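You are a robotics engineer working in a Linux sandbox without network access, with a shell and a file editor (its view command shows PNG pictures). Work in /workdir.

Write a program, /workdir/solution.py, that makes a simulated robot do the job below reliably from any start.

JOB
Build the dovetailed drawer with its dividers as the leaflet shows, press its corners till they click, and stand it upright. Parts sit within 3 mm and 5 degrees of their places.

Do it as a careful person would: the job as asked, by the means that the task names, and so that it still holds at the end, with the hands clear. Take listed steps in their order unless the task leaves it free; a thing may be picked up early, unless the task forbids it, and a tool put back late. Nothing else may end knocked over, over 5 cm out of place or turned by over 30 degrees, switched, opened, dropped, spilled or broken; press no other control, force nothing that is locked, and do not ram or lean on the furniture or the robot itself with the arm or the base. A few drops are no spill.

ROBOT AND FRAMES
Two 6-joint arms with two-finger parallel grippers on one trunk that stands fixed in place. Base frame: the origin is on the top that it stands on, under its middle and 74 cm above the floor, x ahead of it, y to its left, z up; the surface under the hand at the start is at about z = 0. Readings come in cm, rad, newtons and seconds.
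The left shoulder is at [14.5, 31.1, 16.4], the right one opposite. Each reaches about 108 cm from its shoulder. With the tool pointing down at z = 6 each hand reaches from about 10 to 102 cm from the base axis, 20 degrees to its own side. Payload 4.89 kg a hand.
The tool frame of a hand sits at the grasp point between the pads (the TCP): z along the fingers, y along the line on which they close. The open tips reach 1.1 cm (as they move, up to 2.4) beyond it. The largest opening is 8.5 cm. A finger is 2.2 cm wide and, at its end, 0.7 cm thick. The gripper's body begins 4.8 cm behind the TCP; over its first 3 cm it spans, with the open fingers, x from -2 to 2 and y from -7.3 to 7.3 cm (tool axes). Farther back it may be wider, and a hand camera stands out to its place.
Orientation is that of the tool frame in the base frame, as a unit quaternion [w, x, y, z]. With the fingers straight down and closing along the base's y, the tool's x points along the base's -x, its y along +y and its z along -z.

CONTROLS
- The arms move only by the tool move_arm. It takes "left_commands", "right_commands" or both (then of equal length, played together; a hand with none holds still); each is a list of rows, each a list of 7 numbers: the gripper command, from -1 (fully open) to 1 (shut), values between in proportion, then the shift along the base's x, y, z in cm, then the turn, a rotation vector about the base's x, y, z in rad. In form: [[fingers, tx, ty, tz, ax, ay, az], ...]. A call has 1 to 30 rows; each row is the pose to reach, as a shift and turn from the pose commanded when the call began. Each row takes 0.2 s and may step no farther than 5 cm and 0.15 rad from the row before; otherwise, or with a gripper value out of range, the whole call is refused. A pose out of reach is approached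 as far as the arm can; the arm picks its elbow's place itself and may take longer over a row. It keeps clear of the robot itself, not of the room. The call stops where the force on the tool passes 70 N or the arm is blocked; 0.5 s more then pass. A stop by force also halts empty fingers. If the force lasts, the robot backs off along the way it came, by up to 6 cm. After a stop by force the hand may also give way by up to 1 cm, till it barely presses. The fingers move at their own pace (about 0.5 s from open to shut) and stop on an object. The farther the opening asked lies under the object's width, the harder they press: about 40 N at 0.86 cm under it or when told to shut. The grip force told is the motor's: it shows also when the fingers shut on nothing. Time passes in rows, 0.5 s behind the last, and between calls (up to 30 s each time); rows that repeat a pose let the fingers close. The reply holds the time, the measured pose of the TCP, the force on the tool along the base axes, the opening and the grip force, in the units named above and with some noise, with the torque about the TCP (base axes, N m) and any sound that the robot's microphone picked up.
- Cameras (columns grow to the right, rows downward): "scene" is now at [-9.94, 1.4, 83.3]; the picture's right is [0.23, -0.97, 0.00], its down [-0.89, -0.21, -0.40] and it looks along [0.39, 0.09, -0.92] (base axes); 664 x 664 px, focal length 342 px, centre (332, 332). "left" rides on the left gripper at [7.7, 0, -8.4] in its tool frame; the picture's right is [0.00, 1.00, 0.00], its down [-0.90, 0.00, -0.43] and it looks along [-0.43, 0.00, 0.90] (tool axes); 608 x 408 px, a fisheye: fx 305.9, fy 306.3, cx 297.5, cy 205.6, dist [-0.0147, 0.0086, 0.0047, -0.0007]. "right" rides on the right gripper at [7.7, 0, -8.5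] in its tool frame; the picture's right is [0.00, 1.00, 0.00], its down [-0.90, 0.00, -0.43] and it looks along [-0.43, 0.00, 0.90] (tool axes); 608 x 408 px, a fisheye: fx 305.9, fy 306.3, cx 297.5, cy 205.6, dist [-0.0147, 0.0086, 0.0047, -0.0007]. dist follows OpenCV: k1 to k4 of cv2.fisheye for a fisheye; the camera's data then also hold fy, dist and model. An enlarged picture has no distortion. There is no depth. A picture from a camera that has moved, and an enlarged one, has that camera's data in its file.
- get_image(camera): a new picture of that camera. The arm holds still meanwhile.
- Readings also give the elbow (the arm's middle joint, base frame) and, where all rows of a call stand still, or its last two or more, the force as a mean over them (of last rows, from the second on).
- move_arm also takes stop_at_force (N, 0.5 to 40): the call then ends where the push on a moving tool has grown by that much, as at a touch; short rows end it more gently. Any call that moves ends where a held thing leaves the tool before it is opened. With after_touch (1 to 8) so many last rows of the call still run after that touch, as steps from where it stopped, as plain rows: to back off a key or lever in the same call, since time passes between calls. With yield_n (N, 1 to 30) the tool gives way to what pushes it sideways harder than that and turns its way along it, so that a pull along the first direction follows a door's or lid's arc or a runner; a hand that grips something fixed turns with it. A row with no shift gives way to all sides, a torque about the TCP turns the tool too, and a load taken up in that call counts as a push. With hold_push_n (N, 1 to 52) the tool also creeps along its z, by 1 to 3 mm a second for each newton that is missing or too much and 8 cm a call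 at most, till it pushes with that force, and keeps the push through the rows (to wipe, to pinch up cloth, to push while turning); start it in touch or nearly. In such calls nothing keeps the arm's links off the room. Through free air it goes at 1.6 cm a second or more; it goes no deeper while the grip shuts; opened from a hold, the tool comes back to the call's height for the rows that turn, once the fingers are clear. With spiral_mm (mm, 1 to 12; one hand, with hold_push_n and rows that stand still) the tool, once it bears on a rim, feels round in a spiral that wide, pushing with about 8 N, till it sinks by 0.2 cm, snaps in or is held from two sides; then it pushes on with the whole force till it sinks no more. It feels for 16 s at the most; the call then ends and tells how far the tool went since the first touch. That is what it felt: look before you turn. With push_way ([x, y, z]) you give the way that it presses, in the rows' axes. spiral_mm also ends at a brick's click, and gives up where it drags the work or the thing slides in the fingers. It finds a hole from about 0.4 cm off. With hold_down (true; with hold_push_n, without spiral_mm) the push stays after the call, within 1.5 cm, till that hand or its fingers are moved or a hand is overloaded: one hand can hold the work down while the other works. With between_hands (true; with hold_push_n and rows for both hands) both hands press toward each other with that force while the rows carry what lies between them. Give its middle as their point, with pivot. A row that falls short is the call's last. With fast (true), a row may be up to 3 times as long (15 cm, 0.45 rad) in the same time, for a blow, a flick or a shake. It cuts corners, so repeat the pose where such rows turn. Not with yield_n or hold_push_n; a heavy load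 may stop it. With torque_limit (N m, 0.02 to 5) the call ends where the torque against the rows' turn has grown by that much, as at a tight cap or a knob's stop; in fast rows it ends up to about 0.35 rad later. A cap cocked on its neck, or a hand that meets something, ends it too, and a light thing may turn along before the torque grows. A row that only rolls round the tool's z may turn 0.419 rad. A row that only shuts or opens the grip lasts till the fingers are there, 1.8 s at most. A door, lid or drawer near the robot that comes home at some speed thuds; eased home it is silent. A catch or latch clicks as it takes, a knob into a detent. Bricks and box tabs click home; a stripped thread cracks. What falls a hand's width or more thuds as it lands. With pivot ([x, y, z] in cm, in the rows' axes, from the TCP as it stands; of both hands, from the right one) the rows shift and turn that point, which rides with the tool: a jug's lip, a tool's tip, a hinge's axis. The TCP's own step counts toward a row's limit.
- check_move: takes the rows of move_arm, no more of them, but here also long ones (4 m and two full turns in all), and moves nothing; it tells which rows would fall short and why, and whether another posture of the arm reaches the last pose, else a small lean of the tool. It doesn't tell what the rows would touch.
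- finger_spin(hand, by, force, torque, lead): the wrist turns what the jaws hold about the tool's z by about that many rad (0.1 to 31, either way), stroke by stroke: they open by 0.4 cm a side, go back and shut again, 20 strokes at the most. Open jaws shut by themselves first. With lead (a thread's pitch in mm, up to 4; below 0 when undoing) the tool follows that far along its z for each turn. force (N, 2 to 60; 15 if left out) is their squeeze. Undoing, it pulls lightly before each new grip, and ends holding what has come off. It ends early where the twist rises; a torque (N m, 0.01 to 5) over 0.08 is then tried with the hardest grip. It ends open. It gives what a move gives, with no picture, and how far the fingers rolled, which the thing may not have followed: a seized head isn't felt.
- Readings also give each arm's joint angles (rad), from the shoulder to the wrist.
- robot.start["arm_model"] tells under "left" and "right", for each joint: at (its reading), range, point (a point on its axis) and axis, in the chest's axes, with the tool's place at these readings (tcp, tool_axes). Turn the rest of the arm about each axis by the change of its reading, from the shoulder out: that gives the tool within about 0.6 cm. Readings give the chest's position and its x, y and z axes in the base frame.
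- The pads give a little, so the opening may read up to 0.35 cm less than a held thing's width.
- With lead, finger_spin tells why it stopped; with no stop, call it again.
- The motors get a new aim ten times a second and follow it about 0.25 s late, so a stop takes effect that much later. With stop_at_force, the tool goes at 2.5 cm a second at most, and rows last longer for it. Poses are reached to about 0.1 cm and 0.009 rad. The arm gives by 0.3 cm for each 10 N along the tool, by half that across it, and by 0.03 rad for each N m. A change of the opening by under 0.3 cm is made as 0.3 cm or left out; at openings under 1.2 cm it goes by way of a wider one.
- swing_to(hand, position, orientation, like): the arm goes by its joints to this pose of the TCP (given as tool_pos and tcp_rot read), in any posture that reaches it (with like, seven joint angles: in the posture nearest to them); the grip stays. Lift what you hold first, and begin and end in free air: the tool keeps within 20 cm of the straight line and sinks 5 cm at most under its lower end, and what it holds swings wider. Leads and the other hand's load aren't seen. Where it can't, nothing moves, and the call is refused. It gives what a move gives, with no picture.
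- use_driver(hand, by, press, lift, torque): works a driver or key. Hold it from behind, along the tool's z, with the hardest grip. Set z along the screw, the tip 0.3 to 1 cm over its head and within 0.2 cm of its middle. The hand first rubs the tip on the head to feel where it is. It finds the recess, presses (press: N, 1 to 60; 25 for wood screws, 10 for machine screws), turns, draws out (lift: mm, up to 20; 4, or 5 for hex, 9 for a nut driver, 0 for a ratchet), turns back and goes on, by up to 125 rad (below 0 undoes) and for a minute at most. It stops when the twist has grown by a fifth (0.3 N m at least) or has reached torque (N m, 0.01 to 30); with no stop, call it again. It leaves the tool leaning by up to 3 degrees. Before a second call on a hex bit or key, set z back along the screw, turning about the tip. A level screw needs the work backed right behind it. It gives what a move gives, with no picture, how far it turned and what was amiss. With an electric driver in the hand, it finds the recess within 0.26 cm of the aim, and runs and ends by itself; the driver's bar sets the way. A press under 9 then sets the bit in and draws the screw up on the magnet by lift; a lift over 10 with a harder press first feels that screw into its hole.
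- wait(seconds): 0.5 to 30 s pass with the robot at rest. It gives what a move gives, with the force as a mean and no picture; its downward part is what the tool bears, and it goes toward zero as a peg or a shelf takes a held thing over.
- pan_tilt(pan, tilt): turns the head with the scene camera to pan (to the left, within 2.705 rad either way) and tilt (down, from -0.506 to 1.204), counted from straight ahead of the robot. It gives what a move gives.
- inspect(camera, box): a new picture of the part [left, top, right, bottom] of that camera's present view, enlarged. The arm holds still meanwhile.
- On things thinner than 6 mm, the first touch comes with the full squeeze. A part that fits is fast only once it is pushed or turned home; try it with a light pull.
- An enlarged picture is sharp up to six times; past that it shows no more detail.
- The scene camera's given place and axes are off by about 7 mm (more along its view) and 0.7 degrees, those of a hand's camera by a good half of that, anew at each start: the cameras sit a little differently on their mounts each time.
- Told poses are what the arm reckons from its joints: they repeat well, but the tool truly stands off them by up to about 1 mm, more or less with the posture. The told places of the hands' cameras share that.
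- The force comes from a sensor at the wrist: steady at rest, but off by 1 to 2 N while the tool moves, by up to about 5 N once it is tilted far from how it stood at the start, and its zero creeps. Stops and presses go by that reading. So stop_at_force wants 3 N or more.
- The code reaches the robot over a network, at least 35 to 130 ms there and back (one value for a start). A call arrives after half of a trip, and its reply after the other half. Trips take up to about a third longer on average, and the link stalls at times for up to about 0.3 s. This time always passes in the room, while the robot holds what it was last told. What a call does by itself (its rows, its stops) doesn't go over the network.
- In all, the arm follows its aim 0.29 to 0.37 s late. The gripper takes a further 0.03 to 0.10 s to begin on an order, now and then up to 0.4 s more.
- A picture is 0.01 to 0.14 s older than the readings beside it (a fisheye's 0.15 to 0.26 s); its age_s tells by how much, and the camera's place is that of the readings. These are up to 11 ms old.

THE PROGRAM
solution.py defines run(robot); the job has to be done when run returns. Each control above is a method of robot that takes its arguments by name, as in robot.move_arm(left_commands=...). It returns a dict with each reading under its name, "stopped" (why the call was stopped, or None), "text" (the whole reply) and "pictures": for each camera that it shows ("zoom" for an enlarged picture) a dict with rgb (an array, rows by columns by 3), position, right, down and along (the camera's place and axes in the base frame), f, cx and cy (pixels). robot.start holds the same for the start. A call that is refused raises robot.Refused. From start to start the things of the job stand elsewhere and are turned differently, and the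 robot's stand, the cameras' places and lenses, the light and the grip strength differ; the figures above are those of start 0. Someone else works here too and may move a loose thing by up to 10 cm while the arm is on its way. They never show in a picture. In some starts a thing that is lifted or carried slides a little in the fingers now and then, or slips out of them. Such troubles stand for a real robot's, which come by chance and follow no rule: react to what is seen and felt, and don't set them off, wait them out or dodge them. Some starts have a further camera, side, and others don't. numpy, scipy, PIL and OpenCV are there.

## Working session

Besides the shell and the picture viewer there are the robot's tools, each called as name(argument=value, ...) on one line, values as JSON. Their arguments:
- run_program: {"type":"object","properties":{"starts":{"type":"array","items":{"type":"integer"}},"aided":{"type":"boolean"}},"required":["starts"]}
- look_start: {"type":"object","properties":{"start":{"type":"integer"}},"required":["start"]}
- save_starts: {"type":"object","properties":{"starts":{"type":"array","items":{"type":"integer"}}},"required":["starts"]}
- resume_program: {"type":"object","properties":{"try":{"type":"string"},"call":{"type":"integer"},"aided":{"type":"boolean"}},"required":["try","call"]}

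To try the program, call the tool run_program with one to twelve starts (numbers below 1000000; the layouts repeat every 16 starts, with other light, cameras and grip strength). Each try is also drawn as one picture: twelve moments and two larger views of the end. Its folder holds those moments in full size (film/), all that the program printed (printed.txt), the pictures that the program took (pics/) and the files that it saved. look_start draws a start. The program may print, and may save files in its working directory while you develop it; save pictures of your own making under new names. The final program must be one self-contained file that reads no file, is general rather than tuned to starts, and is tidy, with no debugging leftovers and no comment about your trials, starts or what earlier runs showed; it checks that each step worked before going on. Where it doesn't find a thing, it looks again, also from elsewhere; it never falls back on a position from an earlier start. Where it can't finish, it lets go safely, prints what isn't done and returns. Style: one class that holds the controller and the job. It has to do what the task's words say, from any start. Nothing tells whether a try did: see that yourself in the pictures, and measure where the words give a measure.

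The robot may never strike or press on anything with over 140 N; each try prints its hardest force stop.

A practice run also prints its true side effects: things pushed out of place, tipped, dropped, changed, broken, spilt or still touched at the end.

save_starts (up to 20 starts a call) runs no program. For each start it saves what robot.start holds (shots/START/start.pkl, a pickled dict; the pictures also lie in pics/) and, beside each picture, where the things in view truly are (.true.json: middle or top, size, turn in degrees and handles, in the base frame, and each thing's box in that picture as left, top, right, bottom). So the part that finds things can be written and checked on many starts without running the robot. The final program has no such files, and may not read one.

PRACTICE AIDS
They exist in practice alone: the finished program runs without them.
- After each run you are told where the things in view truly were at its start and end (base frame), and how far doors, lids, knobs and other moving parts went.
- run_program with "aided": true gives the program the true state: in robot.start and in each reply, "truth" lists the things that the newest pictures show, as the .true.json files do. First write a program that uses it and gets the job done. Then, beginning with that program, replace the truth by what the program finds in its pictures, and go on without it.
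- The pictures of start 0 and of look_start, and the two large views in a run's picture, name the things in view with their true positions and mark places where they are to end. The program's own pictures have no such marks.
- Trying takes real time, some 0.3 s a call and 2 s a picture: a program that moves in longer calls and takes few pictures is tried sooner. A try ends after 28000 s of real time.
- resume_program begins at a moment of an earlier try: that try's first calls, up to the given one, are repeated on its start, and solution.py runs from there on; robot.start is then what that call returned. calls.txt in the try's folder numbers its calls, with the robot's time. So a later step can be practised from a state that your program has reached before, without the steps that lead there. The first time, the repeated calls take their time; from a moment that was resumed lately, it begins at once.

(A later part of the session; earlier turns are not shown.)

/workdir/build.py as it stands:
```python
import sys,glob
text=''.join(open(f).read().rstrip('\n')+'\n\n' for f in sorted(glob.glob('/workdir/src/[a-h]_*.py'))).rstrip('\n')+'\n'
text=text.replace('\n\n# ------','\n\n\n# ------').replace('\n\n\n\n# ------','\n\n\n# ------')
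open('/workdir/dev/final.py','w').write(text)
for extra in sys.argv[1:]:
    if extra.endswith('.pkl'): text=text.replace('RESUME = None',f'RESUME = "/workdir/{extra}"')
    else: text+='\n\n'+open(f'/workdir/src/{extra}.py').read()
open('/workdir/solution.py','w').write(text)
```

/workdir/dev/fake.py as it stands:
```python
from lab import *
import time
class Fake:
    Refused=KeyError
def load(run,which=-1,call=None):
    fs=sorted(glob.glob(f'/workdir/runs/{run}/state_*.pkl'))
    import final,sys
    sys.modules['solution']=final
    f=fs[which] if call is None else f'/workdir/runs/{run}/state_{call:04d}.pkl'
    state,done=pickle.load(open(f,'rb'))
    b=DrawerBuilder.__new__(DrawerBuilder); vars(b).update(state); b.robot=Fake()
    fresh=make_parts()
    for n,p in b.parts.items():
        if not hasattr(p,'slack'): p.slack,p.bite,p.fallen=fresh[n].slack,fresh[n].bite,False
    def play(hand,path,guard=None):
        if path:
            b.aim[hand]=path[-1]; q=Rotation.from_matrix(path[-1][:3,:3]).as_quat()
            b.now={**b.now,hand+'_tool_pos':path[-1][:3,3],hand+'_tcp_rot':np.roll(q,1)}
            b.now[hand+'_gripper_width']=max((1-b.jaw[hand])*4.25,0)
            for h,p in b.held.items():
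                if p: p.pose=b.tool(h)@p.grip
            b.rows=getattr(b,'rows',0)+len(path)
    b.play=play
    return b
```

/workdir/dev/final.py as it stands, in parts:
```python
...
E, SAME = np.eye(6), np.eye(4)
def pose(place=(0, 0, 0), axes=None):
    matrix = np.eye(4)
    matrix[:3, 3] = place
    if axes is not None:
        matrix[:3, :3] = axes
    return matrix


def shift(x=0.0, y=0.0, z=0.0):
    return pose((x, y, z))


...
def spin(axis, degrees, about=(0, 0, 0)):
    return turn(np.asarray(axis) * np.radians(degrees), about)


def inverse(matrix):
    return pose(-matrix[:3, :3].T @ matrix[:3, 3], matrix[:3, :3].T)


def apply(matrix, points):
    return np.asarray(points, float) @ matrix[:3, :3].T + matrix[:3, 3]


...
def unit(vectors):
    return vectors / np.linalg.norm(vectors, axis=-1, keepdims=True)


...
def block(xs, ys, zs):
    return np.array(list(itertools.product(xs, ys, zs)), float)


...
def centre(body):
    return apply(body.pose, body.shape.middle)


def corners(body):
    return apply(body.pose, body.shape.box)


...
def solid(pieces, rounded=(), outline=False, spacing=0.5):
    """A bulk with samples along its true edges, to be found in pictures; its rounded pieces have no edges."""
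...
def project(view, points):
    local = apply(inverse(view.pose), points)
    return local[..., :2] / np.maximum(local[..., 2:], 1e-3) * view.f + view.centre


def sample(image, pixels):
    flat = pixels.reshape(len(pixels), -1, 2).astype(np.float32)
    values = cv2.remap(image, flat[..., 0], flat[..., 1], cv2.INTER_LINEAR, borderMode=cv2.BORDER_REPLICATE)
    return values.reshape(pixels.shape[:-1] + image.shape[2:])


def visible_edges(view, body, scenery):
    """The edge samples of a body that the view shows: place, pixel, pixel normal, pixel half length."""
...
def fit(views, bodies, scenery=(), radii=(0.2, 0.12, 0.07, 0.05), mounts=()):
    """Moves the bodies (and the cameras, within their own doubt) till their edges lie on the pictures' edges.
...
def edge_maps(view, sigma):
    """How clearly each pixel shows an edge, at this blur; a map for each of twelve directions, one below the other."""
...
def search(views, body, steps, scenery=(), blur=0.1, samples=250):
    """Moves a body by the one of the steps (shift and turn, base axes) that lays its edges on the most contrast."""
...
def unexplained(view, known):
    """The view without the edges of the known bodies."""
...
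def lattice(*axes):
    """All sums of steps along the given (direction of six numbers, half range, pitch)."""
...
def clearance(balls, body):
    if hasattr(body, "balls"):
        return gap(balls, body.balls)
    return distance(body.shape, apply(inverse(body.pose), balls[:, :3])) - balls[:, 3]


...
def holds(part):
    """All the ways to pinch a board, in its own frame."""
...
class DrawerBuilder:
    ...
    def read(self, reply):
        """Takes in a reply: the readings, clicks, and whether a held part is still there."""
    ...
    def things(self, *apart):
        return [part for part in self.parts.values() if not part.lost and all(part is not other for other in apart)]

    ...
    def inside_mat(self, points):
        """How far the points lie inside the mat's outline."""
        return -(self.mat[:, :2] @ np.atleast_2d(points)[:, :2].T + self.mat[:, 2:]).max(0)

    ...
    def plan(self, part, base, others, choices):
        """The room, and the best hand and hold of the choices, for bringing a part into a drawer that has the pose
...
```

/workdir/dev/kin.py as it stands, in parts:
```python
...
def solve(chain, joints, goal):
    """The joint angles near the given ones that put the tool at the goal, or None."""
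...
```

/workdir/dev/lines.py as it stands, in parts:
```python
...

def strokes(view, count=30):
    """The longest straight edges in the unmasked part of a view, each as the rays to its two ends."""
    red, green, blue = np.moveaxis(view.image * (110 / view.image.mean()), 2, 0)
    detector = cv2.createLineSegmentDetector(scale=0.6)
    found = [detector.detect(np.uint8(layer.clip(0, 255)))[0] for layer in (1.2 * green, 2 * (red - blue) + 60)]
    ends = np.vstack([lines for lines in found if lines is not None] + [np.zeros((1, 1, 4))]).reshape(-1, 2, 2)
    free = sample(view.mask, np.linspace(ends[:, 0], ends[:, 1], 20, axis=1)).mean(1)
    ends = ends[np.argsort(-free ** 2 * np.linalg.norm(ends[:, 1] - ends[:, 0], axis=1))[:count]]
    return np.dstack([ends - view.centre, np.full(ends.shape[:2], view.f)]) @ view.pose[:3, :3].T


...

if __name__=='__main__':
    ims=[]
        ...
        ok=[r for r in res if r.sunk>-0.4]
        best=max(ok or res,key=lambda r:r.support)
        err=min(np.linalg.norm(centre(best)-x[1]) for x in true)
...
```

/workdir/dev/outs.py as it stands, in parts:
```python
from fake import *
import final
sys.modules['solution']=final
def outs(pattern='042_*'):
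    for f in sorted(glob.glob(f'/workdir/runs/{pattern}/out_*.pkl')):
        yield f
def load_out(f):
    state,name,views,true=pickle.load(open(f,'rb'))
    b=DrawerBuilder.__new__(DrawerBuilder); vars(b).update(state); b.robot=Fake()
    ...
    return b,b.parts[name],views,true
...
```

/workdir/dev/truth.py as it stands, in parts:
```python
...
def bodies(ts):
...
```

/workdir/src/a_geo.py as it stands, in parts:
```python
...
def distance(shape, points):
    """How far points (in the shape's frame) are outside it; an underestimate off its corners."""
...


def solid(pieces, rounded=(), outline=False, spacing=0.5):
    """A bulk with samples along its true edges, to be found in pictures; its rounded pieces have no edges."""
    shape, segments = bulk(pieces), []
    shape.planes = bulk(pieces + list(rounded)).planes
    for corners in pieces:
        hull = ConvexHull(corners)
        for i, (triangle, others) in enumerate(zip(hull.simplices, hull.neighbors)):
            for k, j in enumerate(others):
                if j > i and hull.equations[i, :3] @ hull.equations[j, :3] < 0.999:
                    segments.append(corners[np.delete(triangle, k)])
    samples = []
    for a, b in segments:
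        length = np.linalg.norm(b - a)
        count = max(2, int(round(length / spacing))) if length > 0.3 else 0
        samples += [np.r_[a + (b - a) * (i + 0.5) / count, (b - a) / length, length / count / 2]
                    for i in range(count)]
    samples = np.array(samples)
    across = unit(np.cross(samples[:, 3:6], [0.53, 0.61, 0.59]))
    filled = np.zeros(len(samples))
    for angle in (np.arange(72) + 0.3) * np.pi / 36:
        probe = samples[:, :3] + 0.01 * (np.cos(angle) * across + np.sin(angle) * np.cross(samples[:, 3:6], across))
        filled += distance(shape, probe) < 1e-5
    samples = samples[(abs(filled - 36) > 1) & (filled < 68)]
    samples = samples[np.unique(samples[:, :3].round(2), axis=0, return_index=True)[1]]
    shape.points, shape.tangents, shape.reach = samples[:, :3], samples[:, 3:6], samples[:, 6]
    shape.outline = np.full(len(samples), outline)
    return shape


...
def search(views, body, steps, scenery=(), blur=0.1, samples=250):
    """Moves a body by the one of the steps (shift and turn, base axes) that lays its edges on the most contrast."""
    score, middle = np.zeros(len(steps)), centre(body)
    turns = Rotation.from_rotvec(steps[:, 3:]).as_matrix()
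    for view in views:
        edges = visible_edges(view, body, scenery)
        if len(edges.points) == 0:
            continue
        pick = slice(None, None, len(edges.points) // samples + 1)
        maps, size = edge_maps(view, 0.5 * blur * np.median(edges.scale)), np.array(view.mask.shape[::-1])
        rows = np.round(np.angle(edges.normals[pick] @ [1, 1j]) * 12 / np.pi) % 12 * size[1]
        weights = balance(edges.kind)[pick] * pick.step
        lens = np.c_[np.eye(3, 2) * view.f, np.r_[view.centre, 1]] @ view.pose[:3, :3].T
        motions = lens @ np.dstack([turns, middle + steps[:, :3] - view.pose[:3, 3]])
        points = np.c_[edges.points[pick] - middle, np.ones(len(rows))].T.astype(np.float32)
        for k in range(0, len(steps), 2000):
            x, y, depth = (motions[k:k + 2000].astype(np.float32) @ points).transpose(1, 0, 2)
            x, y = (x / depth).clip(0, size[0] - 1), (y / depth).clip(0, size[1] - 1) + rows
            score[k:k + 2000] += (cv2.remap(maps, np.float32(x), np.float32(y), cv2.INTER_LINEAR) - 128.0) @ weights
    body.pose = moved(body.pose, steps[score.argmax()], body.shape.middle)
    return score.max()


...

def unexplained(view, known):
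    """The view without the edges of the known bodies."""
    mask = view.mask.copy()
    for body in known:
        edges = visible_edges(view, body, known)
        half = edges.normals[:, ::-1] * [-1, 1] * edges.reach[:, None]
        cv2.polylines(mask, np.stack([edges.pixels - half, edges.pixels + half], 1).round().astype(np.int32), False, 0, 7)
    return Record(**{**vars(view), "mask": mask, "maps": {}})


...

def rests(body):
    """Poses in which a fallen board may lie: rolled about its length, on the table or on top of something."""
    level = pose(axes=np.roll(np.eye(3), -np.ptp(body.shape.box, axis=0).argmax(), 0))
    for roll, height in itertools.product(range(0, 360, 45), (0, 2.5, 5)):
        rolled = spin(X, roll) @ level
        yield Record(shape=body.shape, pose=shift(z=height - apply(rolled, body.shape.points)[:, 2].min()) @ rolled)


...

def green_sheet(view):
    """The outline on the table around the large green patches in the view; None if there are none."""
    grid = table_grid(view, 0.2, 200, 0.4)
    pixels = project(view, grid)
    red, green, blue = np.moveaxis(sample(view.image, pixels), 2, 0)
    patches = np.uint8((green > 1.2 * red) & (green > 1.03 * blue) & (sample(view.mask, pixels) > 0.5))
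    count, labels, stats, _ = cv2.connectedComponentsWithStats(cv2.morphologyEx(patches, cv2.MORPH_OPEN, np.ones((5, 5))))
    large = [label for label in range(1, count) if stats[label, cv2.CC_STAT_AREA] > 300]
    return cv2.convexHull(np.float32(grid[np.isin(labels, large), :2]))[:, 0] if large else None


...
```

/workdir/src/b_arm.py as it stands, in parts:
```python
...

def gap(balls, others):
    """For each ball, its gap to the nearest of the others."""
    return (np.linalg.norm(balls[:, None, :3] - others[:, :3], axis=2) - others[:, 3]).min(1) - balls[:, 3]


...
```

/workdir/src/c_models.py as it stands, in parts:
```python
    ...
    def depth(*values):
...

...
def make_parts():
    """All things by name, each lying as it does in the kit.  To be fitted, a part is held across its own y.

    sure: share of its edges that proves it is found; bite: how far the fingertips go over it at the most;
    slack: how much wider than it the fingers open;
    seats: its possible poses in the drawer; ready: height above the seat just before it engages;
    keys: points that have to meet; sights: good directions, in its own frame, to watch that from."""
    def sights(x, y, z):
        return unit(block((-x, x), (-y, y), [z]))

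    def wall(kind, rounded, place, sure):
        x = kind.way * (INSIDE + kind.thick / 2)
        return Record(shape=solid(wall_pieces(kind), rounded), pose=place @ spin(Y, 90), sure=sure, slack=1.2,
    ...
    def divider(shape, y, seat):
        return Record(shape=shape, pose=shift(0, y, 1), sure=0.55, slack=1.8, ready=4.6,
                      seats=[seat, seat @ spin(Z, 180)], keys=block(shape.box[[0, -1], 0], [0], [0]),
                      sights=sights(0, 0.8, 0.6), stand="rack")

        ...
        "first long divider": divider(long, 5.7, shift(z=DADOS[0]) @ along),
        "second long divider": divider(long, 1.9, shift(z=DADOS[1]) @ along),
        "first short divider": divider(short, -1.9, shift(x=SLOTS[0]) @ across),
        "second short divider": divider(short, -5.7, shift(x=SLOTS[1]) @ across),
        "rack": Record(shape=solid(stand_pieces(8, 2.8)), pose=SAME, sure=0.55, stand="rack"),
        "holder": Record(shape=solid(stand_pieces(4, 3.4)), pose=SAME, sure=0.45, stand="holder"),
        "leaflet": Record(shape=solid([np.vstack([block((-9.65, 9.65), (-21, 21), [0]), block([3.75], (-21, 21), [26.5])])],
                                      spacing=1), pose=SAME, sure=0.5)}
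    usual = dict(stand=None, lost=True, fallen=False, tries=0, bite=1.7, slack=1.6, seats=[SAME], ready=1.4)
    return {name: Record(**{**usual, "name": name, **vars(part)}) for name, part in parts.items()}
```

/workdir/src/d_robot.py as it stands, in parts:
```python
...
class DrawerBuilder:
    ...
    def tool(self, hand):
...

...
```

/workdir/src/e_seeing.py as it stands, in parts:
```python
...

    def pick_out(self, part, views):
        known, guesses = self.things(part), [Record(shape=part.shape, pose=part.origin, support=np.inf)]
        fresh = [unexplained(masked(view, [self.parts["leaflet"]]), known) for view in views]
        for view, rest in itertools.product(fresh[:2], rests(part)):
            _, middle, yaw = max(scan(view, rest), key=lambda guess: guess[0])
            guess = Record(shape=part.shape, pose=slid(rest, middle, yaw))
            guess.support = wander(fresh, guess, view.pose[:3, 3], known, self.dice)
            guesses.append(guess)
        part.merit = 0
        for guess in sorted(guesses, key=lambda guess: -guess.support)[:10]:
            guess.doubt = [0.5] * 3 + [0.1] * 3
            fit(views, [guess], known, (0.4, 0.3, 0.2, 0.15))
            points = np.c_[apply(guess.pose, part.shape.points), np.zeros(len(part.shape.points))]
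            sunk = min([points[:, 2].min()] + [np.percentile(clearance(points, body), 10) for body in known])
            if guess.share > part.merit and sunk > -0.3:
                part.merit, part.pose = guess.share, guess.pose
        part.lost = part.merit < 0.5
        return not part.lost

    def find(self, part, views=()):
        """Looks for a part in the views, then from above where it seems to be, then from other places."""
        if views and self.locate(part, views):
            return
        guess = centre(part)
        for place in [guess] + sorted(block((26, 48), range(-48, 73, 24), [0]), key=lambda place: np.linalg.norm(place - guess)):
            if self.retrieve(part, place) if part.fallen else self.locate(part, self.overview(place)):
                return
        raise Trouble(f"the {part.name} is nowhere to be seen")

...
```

View /workdir/pics/m.png

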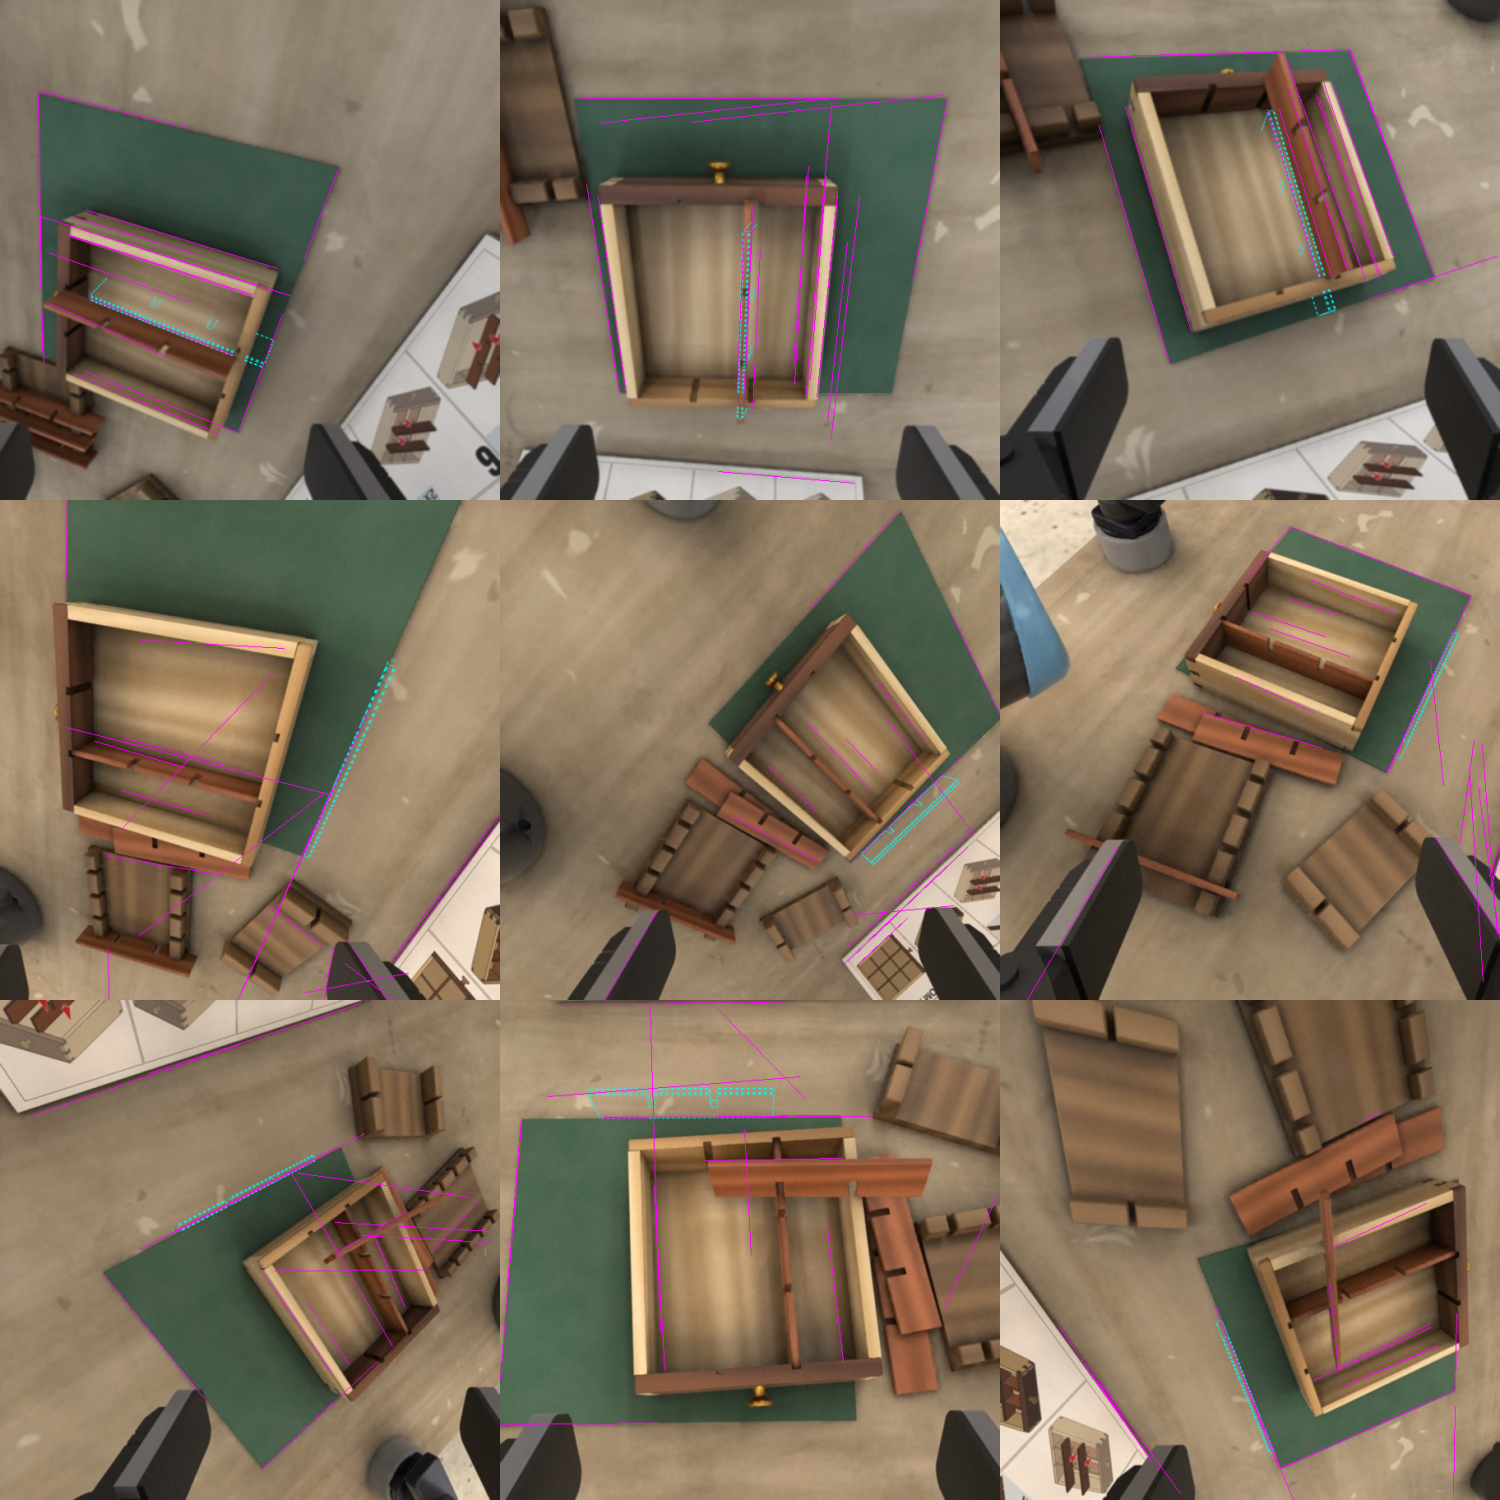

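```bash
cd /workdir/dev && python3 - <<'E'
s=open('lines.py').read()
a=s.index('def strokes'); b=s.index("if __name__")
new='''def strokes(view):
    """The longest straight edges in the unmasked part of a view, each as the rays to its two ends."""
    red, green, blue = np.moveaxis(view.image * (110 / view.image.mean()), 2, 0)
    detector = cv2.createLineSegmentDetector(scale=0.6)
    found = [detector.detect(np.uint8(layer.clip(0, 255)))[0] for layer in (1.2 * green, 3 * (red - green) + 40)]
    ends = np.vstack([lines for lines in found if lines is not None] + [np.eye(1, 4)[None]]).reshape(-1, 2, 2)
    ends = ends[np.argsort(-line_support(view, ends, 20).mean(1) * np.linalg.norm(ends[:, 1] - ends[:, 0], axis=1))[:NS]]
    return np.dstack([ends - view.centre, np.full(ends.shape[:2], view.f)]) @ view.pose[:3, :3].T


def line_support(view, ends, count):
    """How clearly the view shows an edge at so many points between each pair of pixels."""
    size = np.array(view.mask.shape[::-1])
    rows = np.round(np.angle((ends[:, 1] - ends[:, 0]) @ [1j, -1]) * 12 / np.pi) % 12 * size[1]
    pixels = np.linspace(ends[:, 0], ends[:, 1], count, axis=1).clip(0, size - 1)
    return sample(edge_maps(view, 1.4), pixels + rows[:, None, None] * [0, 1]) - 128.0


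def likely_rods(views, known, length):
    """Lines in space of this length, each by its two ends, that show as an edge in all the views."""
    rays, rods = [strokes(view) for view in views], []
    for i, j in itertools.permutations(range(len(views)), 2):
        eye, normals = views[i].pose[:3, 3], unit(np.cross(rays[j][:, 0], rays[j][:, 1]))
        depths = normals @ (views[j].pose[:3, 3] - eye) / (rays[i] @ normals.T + 1e-9)
        rods += list((eye + depths[..., None] * rays[i][:, :, None]).transpose(0, 2, 1, 3).reshape(-1, 2, 3))
    rods = np.array(rods)
    rods = rods[(abs(rods[..., 2] - 11.3) < 11.7).all(1) & (np.linalg.norm(rods[:, 1] - rods[:, 0], axis=1) < length + 3)]
    middles, ways = rods.mean(1), unit(rods[:, 1] - rods[:, 0])
    rods = middles[:, None, None] + (np.arange(-4, 5)[:, None] / 10 + [-0.5, 0.5])[..., None] * length * ways[:, None, None]
    support = np.array([[line_support(view, project(view, rod), 24).mean(1) for rod in rods.swapaxes(0, 1)] for view in views])
    support = np.sqrt(support.clip(0)).sum(0).T * (rods[..., 2] > -0.6).all(2)
    chosen = []
    for rod in rods[np.arange(len(rods)), support.argmax(1)][np.argsort(-support.max(1))[:500]]:
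        if (len(chosen) < NR and all(np.linalg.norm(np.cross(rod - a, unit(b - a)), axis=1).max() > 0.8 for a, b in chosen)
                and all(clearance(np.c_[rod, [0, 0]], body).max() > 0.4 for body in known)):
            chosen.append(rod)
    return chosen
NS,NR=50,24

def plank(shape):
    low, high = shape.points.min(0), shape.points.max(0)
    order = np.argsort(low - high)
    axes = np.eye(3)[:, order]
    axes[:, 2] = np.cross(axes[:, 0], axes[:, 1])
    return pose((low + high) / 2, axes), (high - low)[order] / 2


def along_rod(views, box, half, rod):
    """The best pose of a box with one of its long edges on the rod."""
    way, middle = unit(rod[1] - rod[0]), rod.mean(0)
    across = unit(np.cross(way, [0.01, 0.02, 1]))
    base = pose(middle, np.c_[way, across, np.cross(way, across)])
    for roll, side in itertools.product(range(0, 360, 30), (-1, 1)):
        guess = Record(shape=box, pose=base @ spin(X, roll) @ shift(0, half[1], side * half[2]))
        if corners(guess)[:, 2].min() > -2:
            rolling = np.r_[np.cross(way, centre(guess) - middle), way]
            guess.support = search(views, guess, lattice((np.r_[way, 0, 0, 0], 4, 0.4), (rolling, 0.24, 0.08)), blur=0.25)
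            yield guess


def pick_out(b, part, views, log=None):
    known = b.things(part)
    fresh = [unexplained(view, known) for view in views]
    for view in fresh:
        pts=np.array([np.linalg.solve(np.array([e[:2],f[:2]]),-np.array([e[2],f[2]])) for e,f in itertools.combinations(b.mat,2) if abs(e[0]*f[1]-e[1]*f[0])>0.05])
        pts=pts[b.inside_mat(pts)>-1e-3]
        cv2.polylines(view.mask,[cv2.convexHull(project(view,np.c_[pts,np.full(len(pts),0.2)]).astype(np.int32))],True,0,MW)
    frame, half = plank(part.shape)
    box = solid([block(*zip(-half, half))])
    rs = likely_rods(fresh, known, 2*half[0])
    guesses = [max(along_rod(fresh, box, half, rod), key=lambda g: g.support, default=None) for rod in rs]
    guesses = sorted([g for g in guesses if g], key=lambda g: -g.support)[:10]
    res = []
    for guess in guesses:
        for scale in (1, 0.5):
            steps = b.dice.normal(size=(1500, 2, 3)) * [[0.4, 0.2, 0.2], [0.1, 0.02, 0.02]] @ guess.pose[:3, :3].T
            guess.support = search(fresh, guess, scale * steps.reshape(-1, 6), known, 0.25 * scale)
    for guess in sorted(guesses, key=lambda g: -g.support)[:5]:
        for twin in (SAME, spin(X, 180), spin(Y, 180), spin(Z, 180)):
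            probe = Record(shape=part.shape, pose=guess.pose @ twin @ inverse(frame), doubt=[0.5] * 3 + [0.1] * 3)
            fit(views, [probe], known, (0.3, 0.2, 0.15))
            points = np.c_[apply(probe.pose, part.shape.points), np.zeros(len(part.shape.points))]
            probe.sunk = min([points[:, 2].min()] + [np.percentile(clearance(points, body), 10) for body in known])
            probe.support = search(fresh, probe, np.zeros((1, 6)), known, 0.1)
            res.append(probe)
    return rs, res
MW=11

'''
open('lines.py','w').write(s[:a]+new+s[b:])
E
python3 lines.py 2>&1 | cut -c1-80 | sed 's/ twins.*//' | awk '{printf "%s | ", $0; if(NR%2==0) print ""}'
```

```text
34 0268  long err 0.1 share 0.71 seen 679 sup 2326 sunk 0.0 | 34 0274  long err 0.1 share 0.70 seen 676 sup 2238 sunk 0.0 | 
34 0280  long err 0.1 share 0.70 seen 677 sup 2312 sunk -0.0 | 34 0300  long err 0.1 share 0.67 seen 674 sup 2319 sunk -0.1 | 
34 0306  long err 0.1 share 0.72 seen 678 sup 2230 sunk 0.0 | 34 0312  long err 0.1 share 0.69 seen 677 sup 2300 sunk -0.0 | 
34 0332 short err 0.1 share 0.81 seen 581 sup 2143 sunk 0.2 | 34 0402 short err 0.1 share 0.64 seen 617 sup 1654 sunk 0.5 | 
34 0408 short err 0.1 share 0.63 seen 596 sup 1349 sunk 0.5 | 34 0418 short err 17.9 share 0.40 seen 607 sup 1296 sunk 0.1 | 
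39 0250  long err 9.2 share 0.36 seen 641 sup 1348 sunk 0.5 | 39 0256  long err 0.0 share 0.71 seen 692 sup 1688 sunk 1.3 | 
39 0263  long err 0.0 share 0.70 seen 533 sup 1549 sunk 1.3 | 39 0283  long err 0.0 share 0.69 seen 663 sup 1838 sunk -0.0 | 
39 0379 short err 0.1 share 0.63 seen 589 sup 1712 sunk 0.0 | 39 0529 short err 0.1 share 0.65 seen 562 sup 2049 sunk -0.2 | 
40 0079 back err 0.1 share 0.86 seen 797 sup 3182 sunk 0.1 | 40 0087 back err 0.3 share 0.65 seen 753 sup 2924 sunk -0.1 | 
40 0096 back err 13.0 share 0.41 seen 803 sup 1372 sunk -0.3 | 44 0118 front err 0.8 share 0.82 seen 596 sup 2543 sunk -0.1 | 
44 0134 front err 0.8 share 0.73 seen 540 sup 1996 sunk -0.1 | 45 0085 back err 0.1 share 0.83 seen 495 sup 1569 sunk 0.0 | 
45 0136 front err 0.8 share 0.73 seen 746 sup 2456 sunk 0.0 | 46 0246  long err 0.2 share 0.71 seen 620 sup 2311 sunk 0.1 | 
46 0300  long err 20.6 share 0.38 seen 631 sup 985 sunk 0.1 | 46 0306  long err 19.6 share 0.31 seen 691 sup 1097 sunk 3.1 | 
46 0312  long err 0.4 share 0.58 seen 632 sup 1186 sunk 0.8 | 46 0333 short err 0.2 share 0.76 seen 605 sup 1975 sunk -0.1 | 
46 0409 short err 0.1 share 0.80 seen 603 sup 2077 sunk 0.3 | 47 0299  long err 0.2 share 0.71 seen 694 sup 2051 sunk 0.4 | 
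47 0305  long err 0.1 share 0.74 seen 696 sup 2191 sunk 0.4 | 47 0311  long err 30.3 share 0.42 seen 637 sup 1695 sunk 1.2 | 
47 0331  long err 0.1 share 0.72 seen 710 sup 2095 sunk 0.4 | 47 0398 short err 0.2 share 0.84 seen 478 sup 1635 sunk 0.1 | 
47 0404 short err 0.2 share 0.83 seen 524 sup 1815 sunk 0.1 | 47 0410 short err 0.2 share 0.85 seen 530 sup 1889 sunk 0.1 | 
47 0430 short err 0.2 share 0.71 seen 620 sup 1326 sunk 0.4 | 47 0437 short err 0.2 share 0.68 seen 604 sup 1146 sunk 0.4 | 
47 0443 short err 23.4 share 0.47 seen 559 sup 1537 sunk 1.1 | 50 0085 back err 0.2 share 0.80 seen 951 sup 3160 sunk -0.0 | 
50 0133 front err 0.8 share 0.74 seen 640 sup 1745 sunk 0.1 | 50 0226 right side err 0.2 share 0.77 seen 398 sup 1927 sunk 0.3 | 
50 0242 right side err 0.1 share 0.88 seen 439 sup 2100 sunk 0.3 | 50 0248 right side err 0.1 share 0.88 seen 373 sup 1900 sunk 0.3 | 
55 0081 back err 0.2 share 0.75 seen 921 sup 3248 sunk -0.0 | 55 0129 front err 1.0 share 0.74 seen 587 sup 2176 sunk 0.2 | 
```

```bash
cd /workdir/dev && cat > tint.py <<'E'
from outs import *
def tints(image):
    logs=np.log(image+4); return logs[...,::2]-logs[...,1:2]
def tint_of(view,part,scenery):
    px=visible_edges(view,part,scenery).pixels
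    if len(px)<10: return np.zeros(2)
    return np.median(tints(sample(view.image,(px+px[np.random.permutation(len(px))])[:,None]/2)),0)[0]
seen=set()
for f in outs():
    b,p,views,true=load_out(f)
    key=(f[-15:-13],p.name[-4:])
    if p.lost or key in seen: continue
    seen.add(key)
    print(f[-15:-4],p.name[-8:],*[tint_of(v,p,b.things()) for v in views],'| rack',tint_of(views[0],b.parts['rack'],b.things()),'med',np.median(tints(views[0].image),(0,1)))
E
python3 tint.py
```

```text
34/out_0268  divider [ 0.39 -0.33] [ 0.35 -0.26] [ 0.36 -0.3 ] | rack [ 0.16 -0.27] med [ 0.05 -0.18]
39/out_0283  divider [ 0.38 -0.23] [ 0.43 -0.3 ] [ 0.42 -0.29] | rack [ 0.21 -0.25] med [ 0.09 -0.14]
44/out_0118 front [ 0.28 -0.2 ] [ 0.27 -0.19] [ 0.3  -0.22] | rack [ 0.16 -0.24] med [ 0.08 -0.17]
45/out_0085 back [ 0.22 -0.36] [ 0.21 -0.36] [ 0.21 -0.36] | rack [ 0.25 -0.34] med [ 0.06 -0.16]
45/out_0136 front [ 0.29 -0.25] [ 0.28 -0.21] [ 0.33 -0.3 ] | rack [0. 0.] med [ 0.06 -0.16]
46/out_0246  divider [ 0.33 -0.26] [ 0.37 -0.31] [ 0.4  -0.36] | rack [ 0.19 -0.28] med [ 0.07 -0.17]
47/out_0331  divider [ 0.49 -0.39] [ 0.49 -0.39] [ 0.5  -0.41] | rack [ 0.49 -0.47] med [ 0.15 -0.23]
50/out_0085 back [ 0.23 -0.36] [ 0.24 -0.38] [ 0.23 -0.37] | rack [ 0.21 -0.3 ] med [ 0.08 -0.17]
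50/out_0133 front [ 0.27 -0.2 ] [ 0.3  -0.22] [ 0.28 -0.24] | rack [ 0.23 -0.33] med [ 0.08 -0.17]
50/out_0226 ght side [ 0.14 -0.27] [ 0.14 -0.28] [ 0.14 -0.29] | rack [ 0.23 -0.33] med [ 0.08 -0.17]
55/out_0081 back [ 0.22 -0.37] [ 0.23 -0.39] [ 0.22 -0.38] | rack [ 0.22 -0.37] med [ 0.07 -0.19]
55/out_0129 front [ 0.25 -0.19] [ 0.31 -0.28] [ 0.26 -0.22] | rack [ 0.19 -0.33] med [ 0.07 -0.18]
```

```bash
cd /workdir/dev && python3 - <<'E'
s=open('lines.py').read()
a=s.index("        pts=np.array([np.linalg.solve"); b=s.index("    frame, half = plank")
s=s[:a]+'''        red = np.log((view.image[..., 0] + 4) / (view.image[..., 1] + 4))
        ruddy = 0.17 if 'divider' in part.name else 0.1 if part.name=='front' else -1
        view.mask *= cv2.dilate(np.uint8(cv2.medianBlur(red, 5) > np.median(red) + ruddy), np.ones((9, 9)))
'''+s[b:]
s=s.replace("best=max(ok or res,key=lambda r:r.support)","best=max(ok or res,key=lambda r:r.support*r.share)")
open('lines.py','w').write(s)
E
python3 lines.py 2>&1 | cut -c1-80 | sed 's/ twins.*//; s/ seen [0-9]*//; s/share //; s/ sunk.*//' | awk '{printf "%s | ", $0; if(NR%3==0) print ""}'
```

```text
34 0268  long err 0.1 0.72 sup 2480 | 34 0274  long err 0.1 0.71 sup 2436 | 34 0280  long err 0.1 0.70 sup 2502 | 
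34 0300  long err 0.1 0.68 sup 2495 | 34 0306  long err 0.1 0.71 sup 2432 | 34 0312  long err 0.1 0.69 sup 2489 | 
34 0332 short err 0.1 0.81 sup 2143 | 34 0402 short err 0.1 0.64 sup 1680 | 34 0408 short err 17.4 0.51 sup 1429 | 
34 0418 short err 17.5 0.47 sup 1492 | 39 0250  long err 0.1 0.74 sup 1754 | 39 0256  long err 0.0 0.71 sup 1698 | 
39 0263  long err 0.0 0.71 sup 1558 | 39 0283  long err 0.0 0.69 sup 1907 | 39 0379 short err 0.1 0.63 sup 1849 | 
39 0529 short err 0.1 0.65 sup 2050 | 40 0079 back err 0.1 0.86 sup 3182 | 40 0087 back err 0.3 0.65 sup 2924 | 
40 0096 back err 19.0 0.44 sup 1962 | 44 0118 front err 0.8 0.83 sup 2543 | 44 0134 front err 0.8 0.73 sup 1996 | 
45 0085 back err 0.1 0.83 sup 1754 | 45 0136 front err 0.8 0.73 sup 2454 | 46 0246  long err 0.2 0.71 sup 2309 | 
46 0300  long err 0.1 0.72 sup 1410 | 46 0306  long err 0.1 0.73 sup 1417 | 46 0312  long err 0.4 0.58 sup 1319 | 
46 0333 short err 0.2 0.76 sup 2292 | 46 0409 short err 0.1 0.80 sup 2077 | 47 0299  long err 0.2 0.71 sup 2050 | 
47 0305  long err 0.1 0.74 sup 2191 | 47 0311  long err 0.1 0.74 sup 1198 | 47 0331  long err 0.2 0.74 sup 2124 | 
47 0398 short err 0.2 0.84 sup 1646 | 47 0404 short err 0.2 0.82 sup 1831 | 47 0410 short err 0.1 0.84 sup 1923 | 
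47 0430 short err 0.2 0.71 sup 1353 | 47 0437 short err 0.2 0.68 sup 1198 | 47 0443 short err 0.2 0.70 sup 1299 | 
50 0085 back err 0.2 0.80 sup 3456 | 50 0133 front err 0.8 0.74 sup 2030 | 50 0226 right side err 0.2 0.77 sup 2060 | 
50 0242 right side err 0.1 0.88 sup 2159 | 50 0248 right side err 0.1 0.88 sup 1980 | 55 0081 back err 0.2 0.75 sup 3633 | 
55 0129 front err 1.0 0.74 sup 2175 | 
```

```bash
cd /workdir && python3 - <<'E'
import re
s=open('src/a_geo.py').read()
a=s.index('def rests(body)'); b=s.index('def green_sheet')
new='''def line_support(view, ends):
    """How clearly the view shows an edge between each pair of pixels."""
    size = np.array(view.mask.shape[::-1])
    rows = np.round(np.angle((ends[:, 1] - ends[:, 0]) @ [1j, -1]) * 12 / np.pi) % 12 * size[1]
    pixels = np.linspace(ends[:, 0], ends[:, 1], 24, axis=1).clip(0, size - 1)
    return sample(edge_maps(view, 1.4), pixels + rows[:, None, None] * [0, 1]).mean(1) - 128


def strokes(view):
    """The boldest straight edges in a view, each as the rays to its two ends."""
    red, green, _ = np.moveaxis(view.image * (110 / view.image.mean()), 2, 0)
    detector = cv2.createLineSegmentDetector(scale=0.6)
    found = [detector.detect(np.uint8(layer.clip(0, 255)))[0] for layer in (1.2 * green, 3 * (red - green) + 40)]
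    ends = np.vstack([lines for lines in found if lines is not None] + [np.eye(1, 4)[None]]).reshape(-1, 2, 2)
    ends = ends[np.argsort(-line_support(view, ends) * np.linalg.norm(ends[:, 1] - ends[:, 0], axis=1))[:50]]
    return np.dstack([ends - view.centre, np.full(ends.shape[:2], view.f)]) @ view.pose[:3, :3].T


def rods(views, length, known):
    """Distinct lines in space of this length, each by its two ends, that show as an edge in all the views."""
    rays, pieces = [strokes(view) for view in views], []
    for i, j in itertools.permutations(range(len(views)), 2):
        eye, normals = views[i].pose[:3, 3], unit(np.cross(rays[j][:, 0], rays[j][:, 1]))
        depths = normals @ (views[j].pose[:3, 3] - eye) / (rays[i] @ normals.T + 1e-9)
        pieces += list((eye + depths[..., None] * rays[i][:, :, None]).swapaxes(1, 2).reshape(-1, 2, 3))
    pieces = np.reshape([(a, b) for a, b in pieces if np.linalg.norm(b - a) < length + 3
                         and -0.4 < min(a[2], b[2]) and max(a[2], b[2]) < 23], (-1, 2, 3))
    if len(pieces) == 0:
        return []
    reach = length * unit(pieces[:, 1:] - pieces[:, :1])
    lines = np.array([pieces.mean(1, keepdims=True) + reach * [[k / 10 - 0.5], [k / 10 + 0.5]] for k in range(-4, 5)])
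    support = np.sqrt(np.clip([[line_support(view, project(view, ends)) for ends in lines] for view in views], 0, None))
    support, chosen = support.sum(0) * (lines[..., 2] > -0.6).all(2), []
    for rod in lines[support.argmax(0), np.arange(len(pieces))][np.argsort(-support.max(0))[:500]]:
        if (all(np.linalg.norm(np.cross(rod - a, unit(b - a)), axis=1).max() > 0.8 for a, b in chosen)
                and all(clearance(as_balls(rod), body).max() > 0.4 for body in known)):
            chosen.append(rod)
    return chosen[:24]


def planks(views, half, known):
    """The likeliest poses of a box of this half size, longest along its x, however it lies among the known bodies."""
    shape, dice, guesses = solid([block(*zip(-half, half))]), np.random.default_rng(0), []
    for rod in rods(views, 2 * half[0], known):
        way, middle, trials = unit(rod[1] - rod[0]), rod.mean(0), []
        across = unit(np.cross(way, [0.01, 0.02, 1]))
        for roll, side in itertools.product(range(0, 360, 30), (-1, 1)):
            box = Record(shape=shape, pose=pose(middle, np.c_[way, across, np.cross(way, across)])
                         @ spin(X, roll) @ shift(0, half[1], side * half[2]))
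            steps = lattice((np.r_[way, 0, 0, 0], 4, 0.4), (np.r_[np.cross(way, centre(box) - middle), way], 0.24, 0.08))
            box.support = search(views, box, steps, blur=0.25) if corners(box)[:, 2].min() > -2 else -np.inf
            trials.append(box)
        guesses += boldest(trials, 1)
    guesses = boldest(guesses, 10)
    for box, scale in itertools.product(guesses, (1, 0.5)):
        steps = dice.normal(0, [[0.4, 0.2, 0.2], [0.1, 0.02, 0.02]], (1500, 2, 3)) @ box.pose[:3, :3].T
        box.support = search(views, box, scale * steps.reshape(-1, 6), known, 0.25 * scale)
    return [box.pose for box in boldest(guesses, 5)]


def boldest(guesses, count):
    return sorted(guesses, key=lambda guess: -guess.support)[:count]


'''
s=s[:a]+new+s[b:]
s=s.replace('''def unexplained(view, known):
    """The view without the edges of the known bodies."""
    mask = view.mask.copy()
''','''def unexplained(view, known, ruddy):
    """The view without the edges of the known bodies, and only where it is so much redder than on the whole."""
    red = cv2.medianBlur(np.log((view.image[..., 0] + 4) / (view.image[..., 1] + 4)), 5)
    mask = view.mask * cv2.dilate(np.uint8(red > np.median(red) + ruddy), np.ones((9, 9)))
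''')
s=s.replace('''            x, y = (x / depth).clip(0, size[0] - 1), (y / depth).clip(0, size[1] - 1) + rows
''','''            x, y = (x / depth.clip(1)).clip(0, size[0] - 1), (y / depth.clip(1)).clip(0, size[1] - 1) + rows
''')
s=s.replace('''def solid(pieces, rounded''','''def as_balls(points):
    return np.c_[points, np.zeros(len(points))]


def gap(balls, others):
    """For each ball (centre and radius), its gap to the nearest of the others."""
    return (np.linalg.norm(balls[:, None, :3] - others[:, :3], axis=2) - others[:, 3]).min(1) - balls[:, 3]


def clearance(balls, body):
    if hasattr(body, "balls"):
        return gap(balls, body.balls)
    return distance(body.shape, apply(inverse(body.pose), balls[:, :3])) - balls[:, 3]


def plank(shape):
    """The frame and half size of the box round a board: x along its length, y across its width."""
    low, high = shape.points.min(0), shape.points.max(0)
    order = np.argsort(low - high)
    x, y, _ = np.eye(3)[order]
    return pose((low + high) / 2, np.c_[x, y, np.cross(x, y)]), (high - low)[order] / 2


def twins(shape):
    """The turns of a board, in its own frame, that leave its outline about as it is."""
    frame = plank(shape)[0]
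    return [SAME] + [frame @ spin(axis, 180) @ inverse(frame) for axis in (X, Y, Z)]


def solid(pieces, rounded''')
open('src/a_geo.py','w').write(s)

s=open('src/b_arm.py').read()
a=s.index('def gap(balls'); b=s.index('POLE =')
s=s[:a]+s[b:]
open('src/b_arm.py','w').write(s)

s=open('src/e_seeing.py').read()
a=s.index('    def pick_out'); b=s.index('    def find(')
s=s[:a]+'''    def pick_out(self, part, views):
        known, (frame, half), best = self.things(part), plank(part.shape), 0
        fresh = [unexplained(view, known, part.ruddy) for view in views]
        places = [box @ inverse(frame) @ twin for box in planks(fresh, half, known) for twin in twins(part.shape)]
        for place in [part.origin] + places:
            guess = Record(shape=part.shape, pose=place, doubt=[0.5] * 3 + [0.1] * 3)
            fit(views, [guess], known, (0.3, 0.2, 0.15))
            points = as_balls(apply(guess.pose, part.shape.points))
            sunk = min([points[:, 2].min()] + [np.percentile(clearance(points, body), 10) for body in known])
            merit = guess.share * search(fresh, guess, np.zeros((1, 6)), known)
            if guess.share > 0.55 and sunk > -0.4 and merit > best:
                best, part.pose, part.lost = merit, guess.pose, False
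        return not part.lost

'''+s[b:]
open('src/e_seeing.py','w').write(s)

s=open('src/c_models.py').read()
s=s.replace("sights=sights(0, 0.8, 0.6), stand=\"rack\")","sights=sights(0, 0.8, 0.6), stand=\"rack\", ruddy=0.17)")
s=s.replace("tries=0, bite","ruddy=-1, bite")
s=s.replace("slack: how much wider than it the fingers open;","slack: how much wider than it the fingers open; ruddy: how much redder than the table it is at the least;")
open('src/c_models.py','w').write(s)
E
grep -n "np.c_\[.*np.zeros(len" src/*.py | cut -c1-150; python3 build.py; cat > dev/t4.py <<'E'
from outs import *
res={}
for f in outs():
    b,p,views,true=load_out(f)
    p.ruddy=0.17 if 'divider' in p.name else -1; p.lost=True
    t=time.time(); ok=b.pick_out(p,views)
    err=min(np.linalg.norm(centre(p)-x[1]) for x in true)
    if ok: res[f]=p.pose
    print(f[-15:-4].replace('/out_',' '),int(ok),f'{err:.1f} {time.time()-t:.0f}s',end=' | ',flush=True)
pickle.dump(res,open('found.pkl','wb'))
E
cd dev; python3 t4.py
```

```text
src/a_geo.py:97:    return np.c_[points, np.zeros(len(points))]
src/d_robot.py:108:            outer = np.vstack([outer, np.c_[points, np.zeros(len(points))]])
src/g_job.py:5:        floor = np.c_[apply(standing, FOOTPRINT), np.zeros(len(FOOTPRINT))]
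34 0268 1 0.1 6s | 34 0274 1 0.1 4s | 34 0280 1 0.1 5s | 34 0300 1 0.1 7s | 34 0306 1 0.1 5s | 34 0312 1 0.1 5s | 34 0332 1 0.1 4s | 34 0402 1 0.1 4s | 34 0408 0 17.5 5s | 34 0418 0 17.7 4s | 39 0250 1 0.1 7s | 39 0256 1 0.0 6s | 39 0263 1 0.0 5s | 39 0283 1 0.0 6s | 39 0379 1 0.1 6s | 39 0529 1 0.1 5s | 40 0079 1 0.1 4s | 40 0087 1 0.2 5s | 40 0096 0 15.7 7s | 44 0118 1 0.8 6s | 44 0134 1 0.8 6s | 45 0085 1 0.1 6s | 45 0136 1 0.8 6s | 46 0246 1 0.2 5s | 46 0300 1 0.1 6s | 46 0306 1 0.1 6s | 46 0312 1 0.4 4s | 46 0333 1 0.2 6s | 46 0409 1 0.1 6s | 47 0299 1 0.2 5s | 47 0305 1 0.1 6s | 47 0311 1 0.1 6s | 47 0331 1 0.2 5s | 47 0398 1 0.2 6s | 47 0404 1 0.2 6s | 47 0410 1 0.1 6s | 47 0430 1 0.2 6s | 47 0437 1 0.2 6s | 47 0443 1 0.2 6s | 50 0085 1 0.3 5s | 50 0133 1 0.8 6s | 50 0226 1 0.2 5s | 50 0242 1 0.1 5s | 50 0248 1 0.1 5s | 55 0081 1 0.2 4s | 55 0129 1 1.0 6s | 
```

```bash
cd /workdir && sed -i 's/outer = np.vstack(\[outer, np.c_\[points, np.zeros(len(points))\]\])/outer = np.vstack([outer, as_balls(points)])/' src/d_robot.py && sed -i 's/floor = np.c_\[apply(standing, FOOTPRINT), np.zeros(len(FOOTPRINT))\]/floor = as_balls(apply(standing, FOOTPRINT))/' src/g_job.py && python3 build.py && cat > dev/t5.py <<'E'
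from outs import *
res=pickle.load(open('found.pkl','rb'))
seen=[]
for f,pz in res.items():
    b,p,views,true=load_out(f)
    p.pose=pz; p.lost=False; p.tries=0
    if any(np.linalg.norm(centre(p)-c)<0.5 for c in seen): continue
    seen.append(centre(p))
    out=[]
    for slack in (p.slack,1.0):
      p.slack=slack
      for base in (b.drawer.pose,None):
        t=time.time(); spare,ch=b.plan(p,base,b.things(p),list(holds(p)))
        out.append(f"{spare:.1f} "+(f"{ch[0][0]} w{ch[1].width:.1f} o{ch[1].offset} l{np.degrees(np.arccos(-ch[1].tool[:3,2]@ch[1].up)):.0f}" if ch else '-'))
    print(f[-15:-4].replace('/out_',' '),p.name[-13:],centre(p).round(0),out)
E
cd dev; python3 t5.py
```

```text
34 0268  long divider [ 25. -10.   0.] ['-inf -', '-inf -', '-inf -', '-inf -']
34 0332 short divider [ 23. -21.   3.] ['-inf -', '2.0 r w3.8 o7 l45', '-inf -', '2.0 r w3.8 o7 l45']
34 0402 short divider [37.  7.  6.] ['2.0 l w0.6 o0 l0', '2.0 l w0.6 o7 l45', '2.0 l w0.6 o0 l0', '2.0 l w0.6 o7 l45']
39 0250  long divider [34. -1.  8.] ['2.0 r w0.6 o0 l0', '2.0 r w0.6 o7 l45', '2.0 r w0.6 o0 l0', '2.0 r w0.6 o7 l45']
39 0283  long divider [ 32. -16.   4.] ['-inf -', '2.0 r w3.8 o7 l45', '-inf -', '2.0 r w3.8 o7 l45']
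39 0379 short divider [ 32. -19.   2.] ['-inf -', '0.7 r w0.6 o3 l30', '-inf -', '0.7 r w0.6 o3 l30']
39 0529 short divider [ 36. -27.   0.] ['-inf -', '2.0 r w3.8 o7 l30', '-inf -', '2.0 r w3.8 o7 l30']
40 0079 back [58. -3.  9.] ['1.4 r w5.6 o5 l45', '1.8 r w5.6 o7 l30', '1.3 r w5.6 o5 l45', '1.7 r w5.6 o7 l30']
44 0118 front [30. 11.  1.] ['0.6 l w5.6 o1.5 l45', '2.0 l w5.6 o7 l15', '0.6 l w5.6 o1.5 l45', '2.0 l w5.6 o7 l15']
44 0134 front [44. 29.  1.] ['2.0 l w5.6 o1.5 l45', '2.0 l w5.6 o7 l45', '2.0 l w5.6 o1.5 l45', '2.0 l w5.6 o7 l45']
45 0085 back [34.  9.  2.] ['1.5 l w5.6 o0 l45', '1.8 l w5.6 o7 l30', '1.5 l w5.6 o0 l45', '1.6 l w5.6 o7 l30']
45 0136 front [38. 22.  3.] ['-inf -', '2.0 l w1.4 o7 l30', '-inf -', '2.0 l w1.4 o7 l30']
46 0246  long divider [33. 13.  2.] ['0.6 l w0.6 o5 l15', '1.3 l w0.6 o7 l15', '1.8 l w0.6 o5 l15', '2.0 l w0.6 o7 l15']
46 0300  long divider [40. 27.  6.] ['2.0 l w0.6 o0 l0', '2.0 l w0.6 o7 l45', '2.0 l w0.6 o0 l0', '2.0 l w0.6 o7 l45']
46 0333 short divider [33.  4.  0.] ['-inf -', '2.0 r w3.8 o7 l30', '-inf -', '2.0 r w3.8 o7 l30']
46 0409 short divider [26. -4.  3.] ['-inf -', '2.0 r w3.8 o7 l45', '-inf -', '2.0 r w3.8 o7 l45']
47 0299  long divider [ 30. -23.   5.] ['2.0 r w0.6 o0 l0', '2.0 r w0.6 o7 l45', '2.0 r w0.6 o0 l0', '2.0 r w0.6 o7 l45']
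47 0331  long divider [ 33. -11.   5.] ['-inf -', '1.6 r w3.8 o7 l15', '-inf -', '2.0 r w3.8 o5 l30']
47 0398 short divider [ 33. -20.   1.] ['-inf -', '-inf -', '-inf -', '-inf -']
47 0430 short divider [ 36. -12.   7.] ['2.0 r w0.6 o0 l0', '2.0 r w0.6 o7 l45', '2.0 r w0.6 o0 l0', '2.0 r w0.6 o7 l45']
50 0085 back [47. 28.  1.] ['2.0 l w5.6 o3 l45', '1.9 l w5.6 o7 l45', '2.0 l w5.6 o3 l45', '2.0 l w5.6 o7 l45']
50 0133 front [37. 26.  1.] ['1.0 l w5.6 o3 l45', '2.0 l w5.6 o7 l30', '1.0 l w5.6 o3 l45', '2.0 l w5.6 o7 l30']
50 0226 right side [35. -5.  1.] ['2.0 l w5.6 o0 l0', '2.0 r w5.6 o7 l45', '2.0 l w5.6 o0 l0', '2.0 r w5.6 o7 l45']
50 0242 right side [35.  9.  9.] ['2.0 l w5.6 o0 l30', '2.0 l w5.6 o7 l45', '2.0 l w5.6 o0 l30', '2.0 l w5.6 o7 l45']
55 0081 back [54. 14.  1.] ['0.4 l w5.6 o1.5 l45', '2.0 l w5.6 o7 l45', '0.4 l w5.6 o1.5 l45', '2.0 l w5.6 o7 l45']
55 0129 front [13.  7.  2.] ['-inf -', '2.0 l w1.4 o7 l15', '-inf -', '2.0 l w1.4 o7 l15']
```

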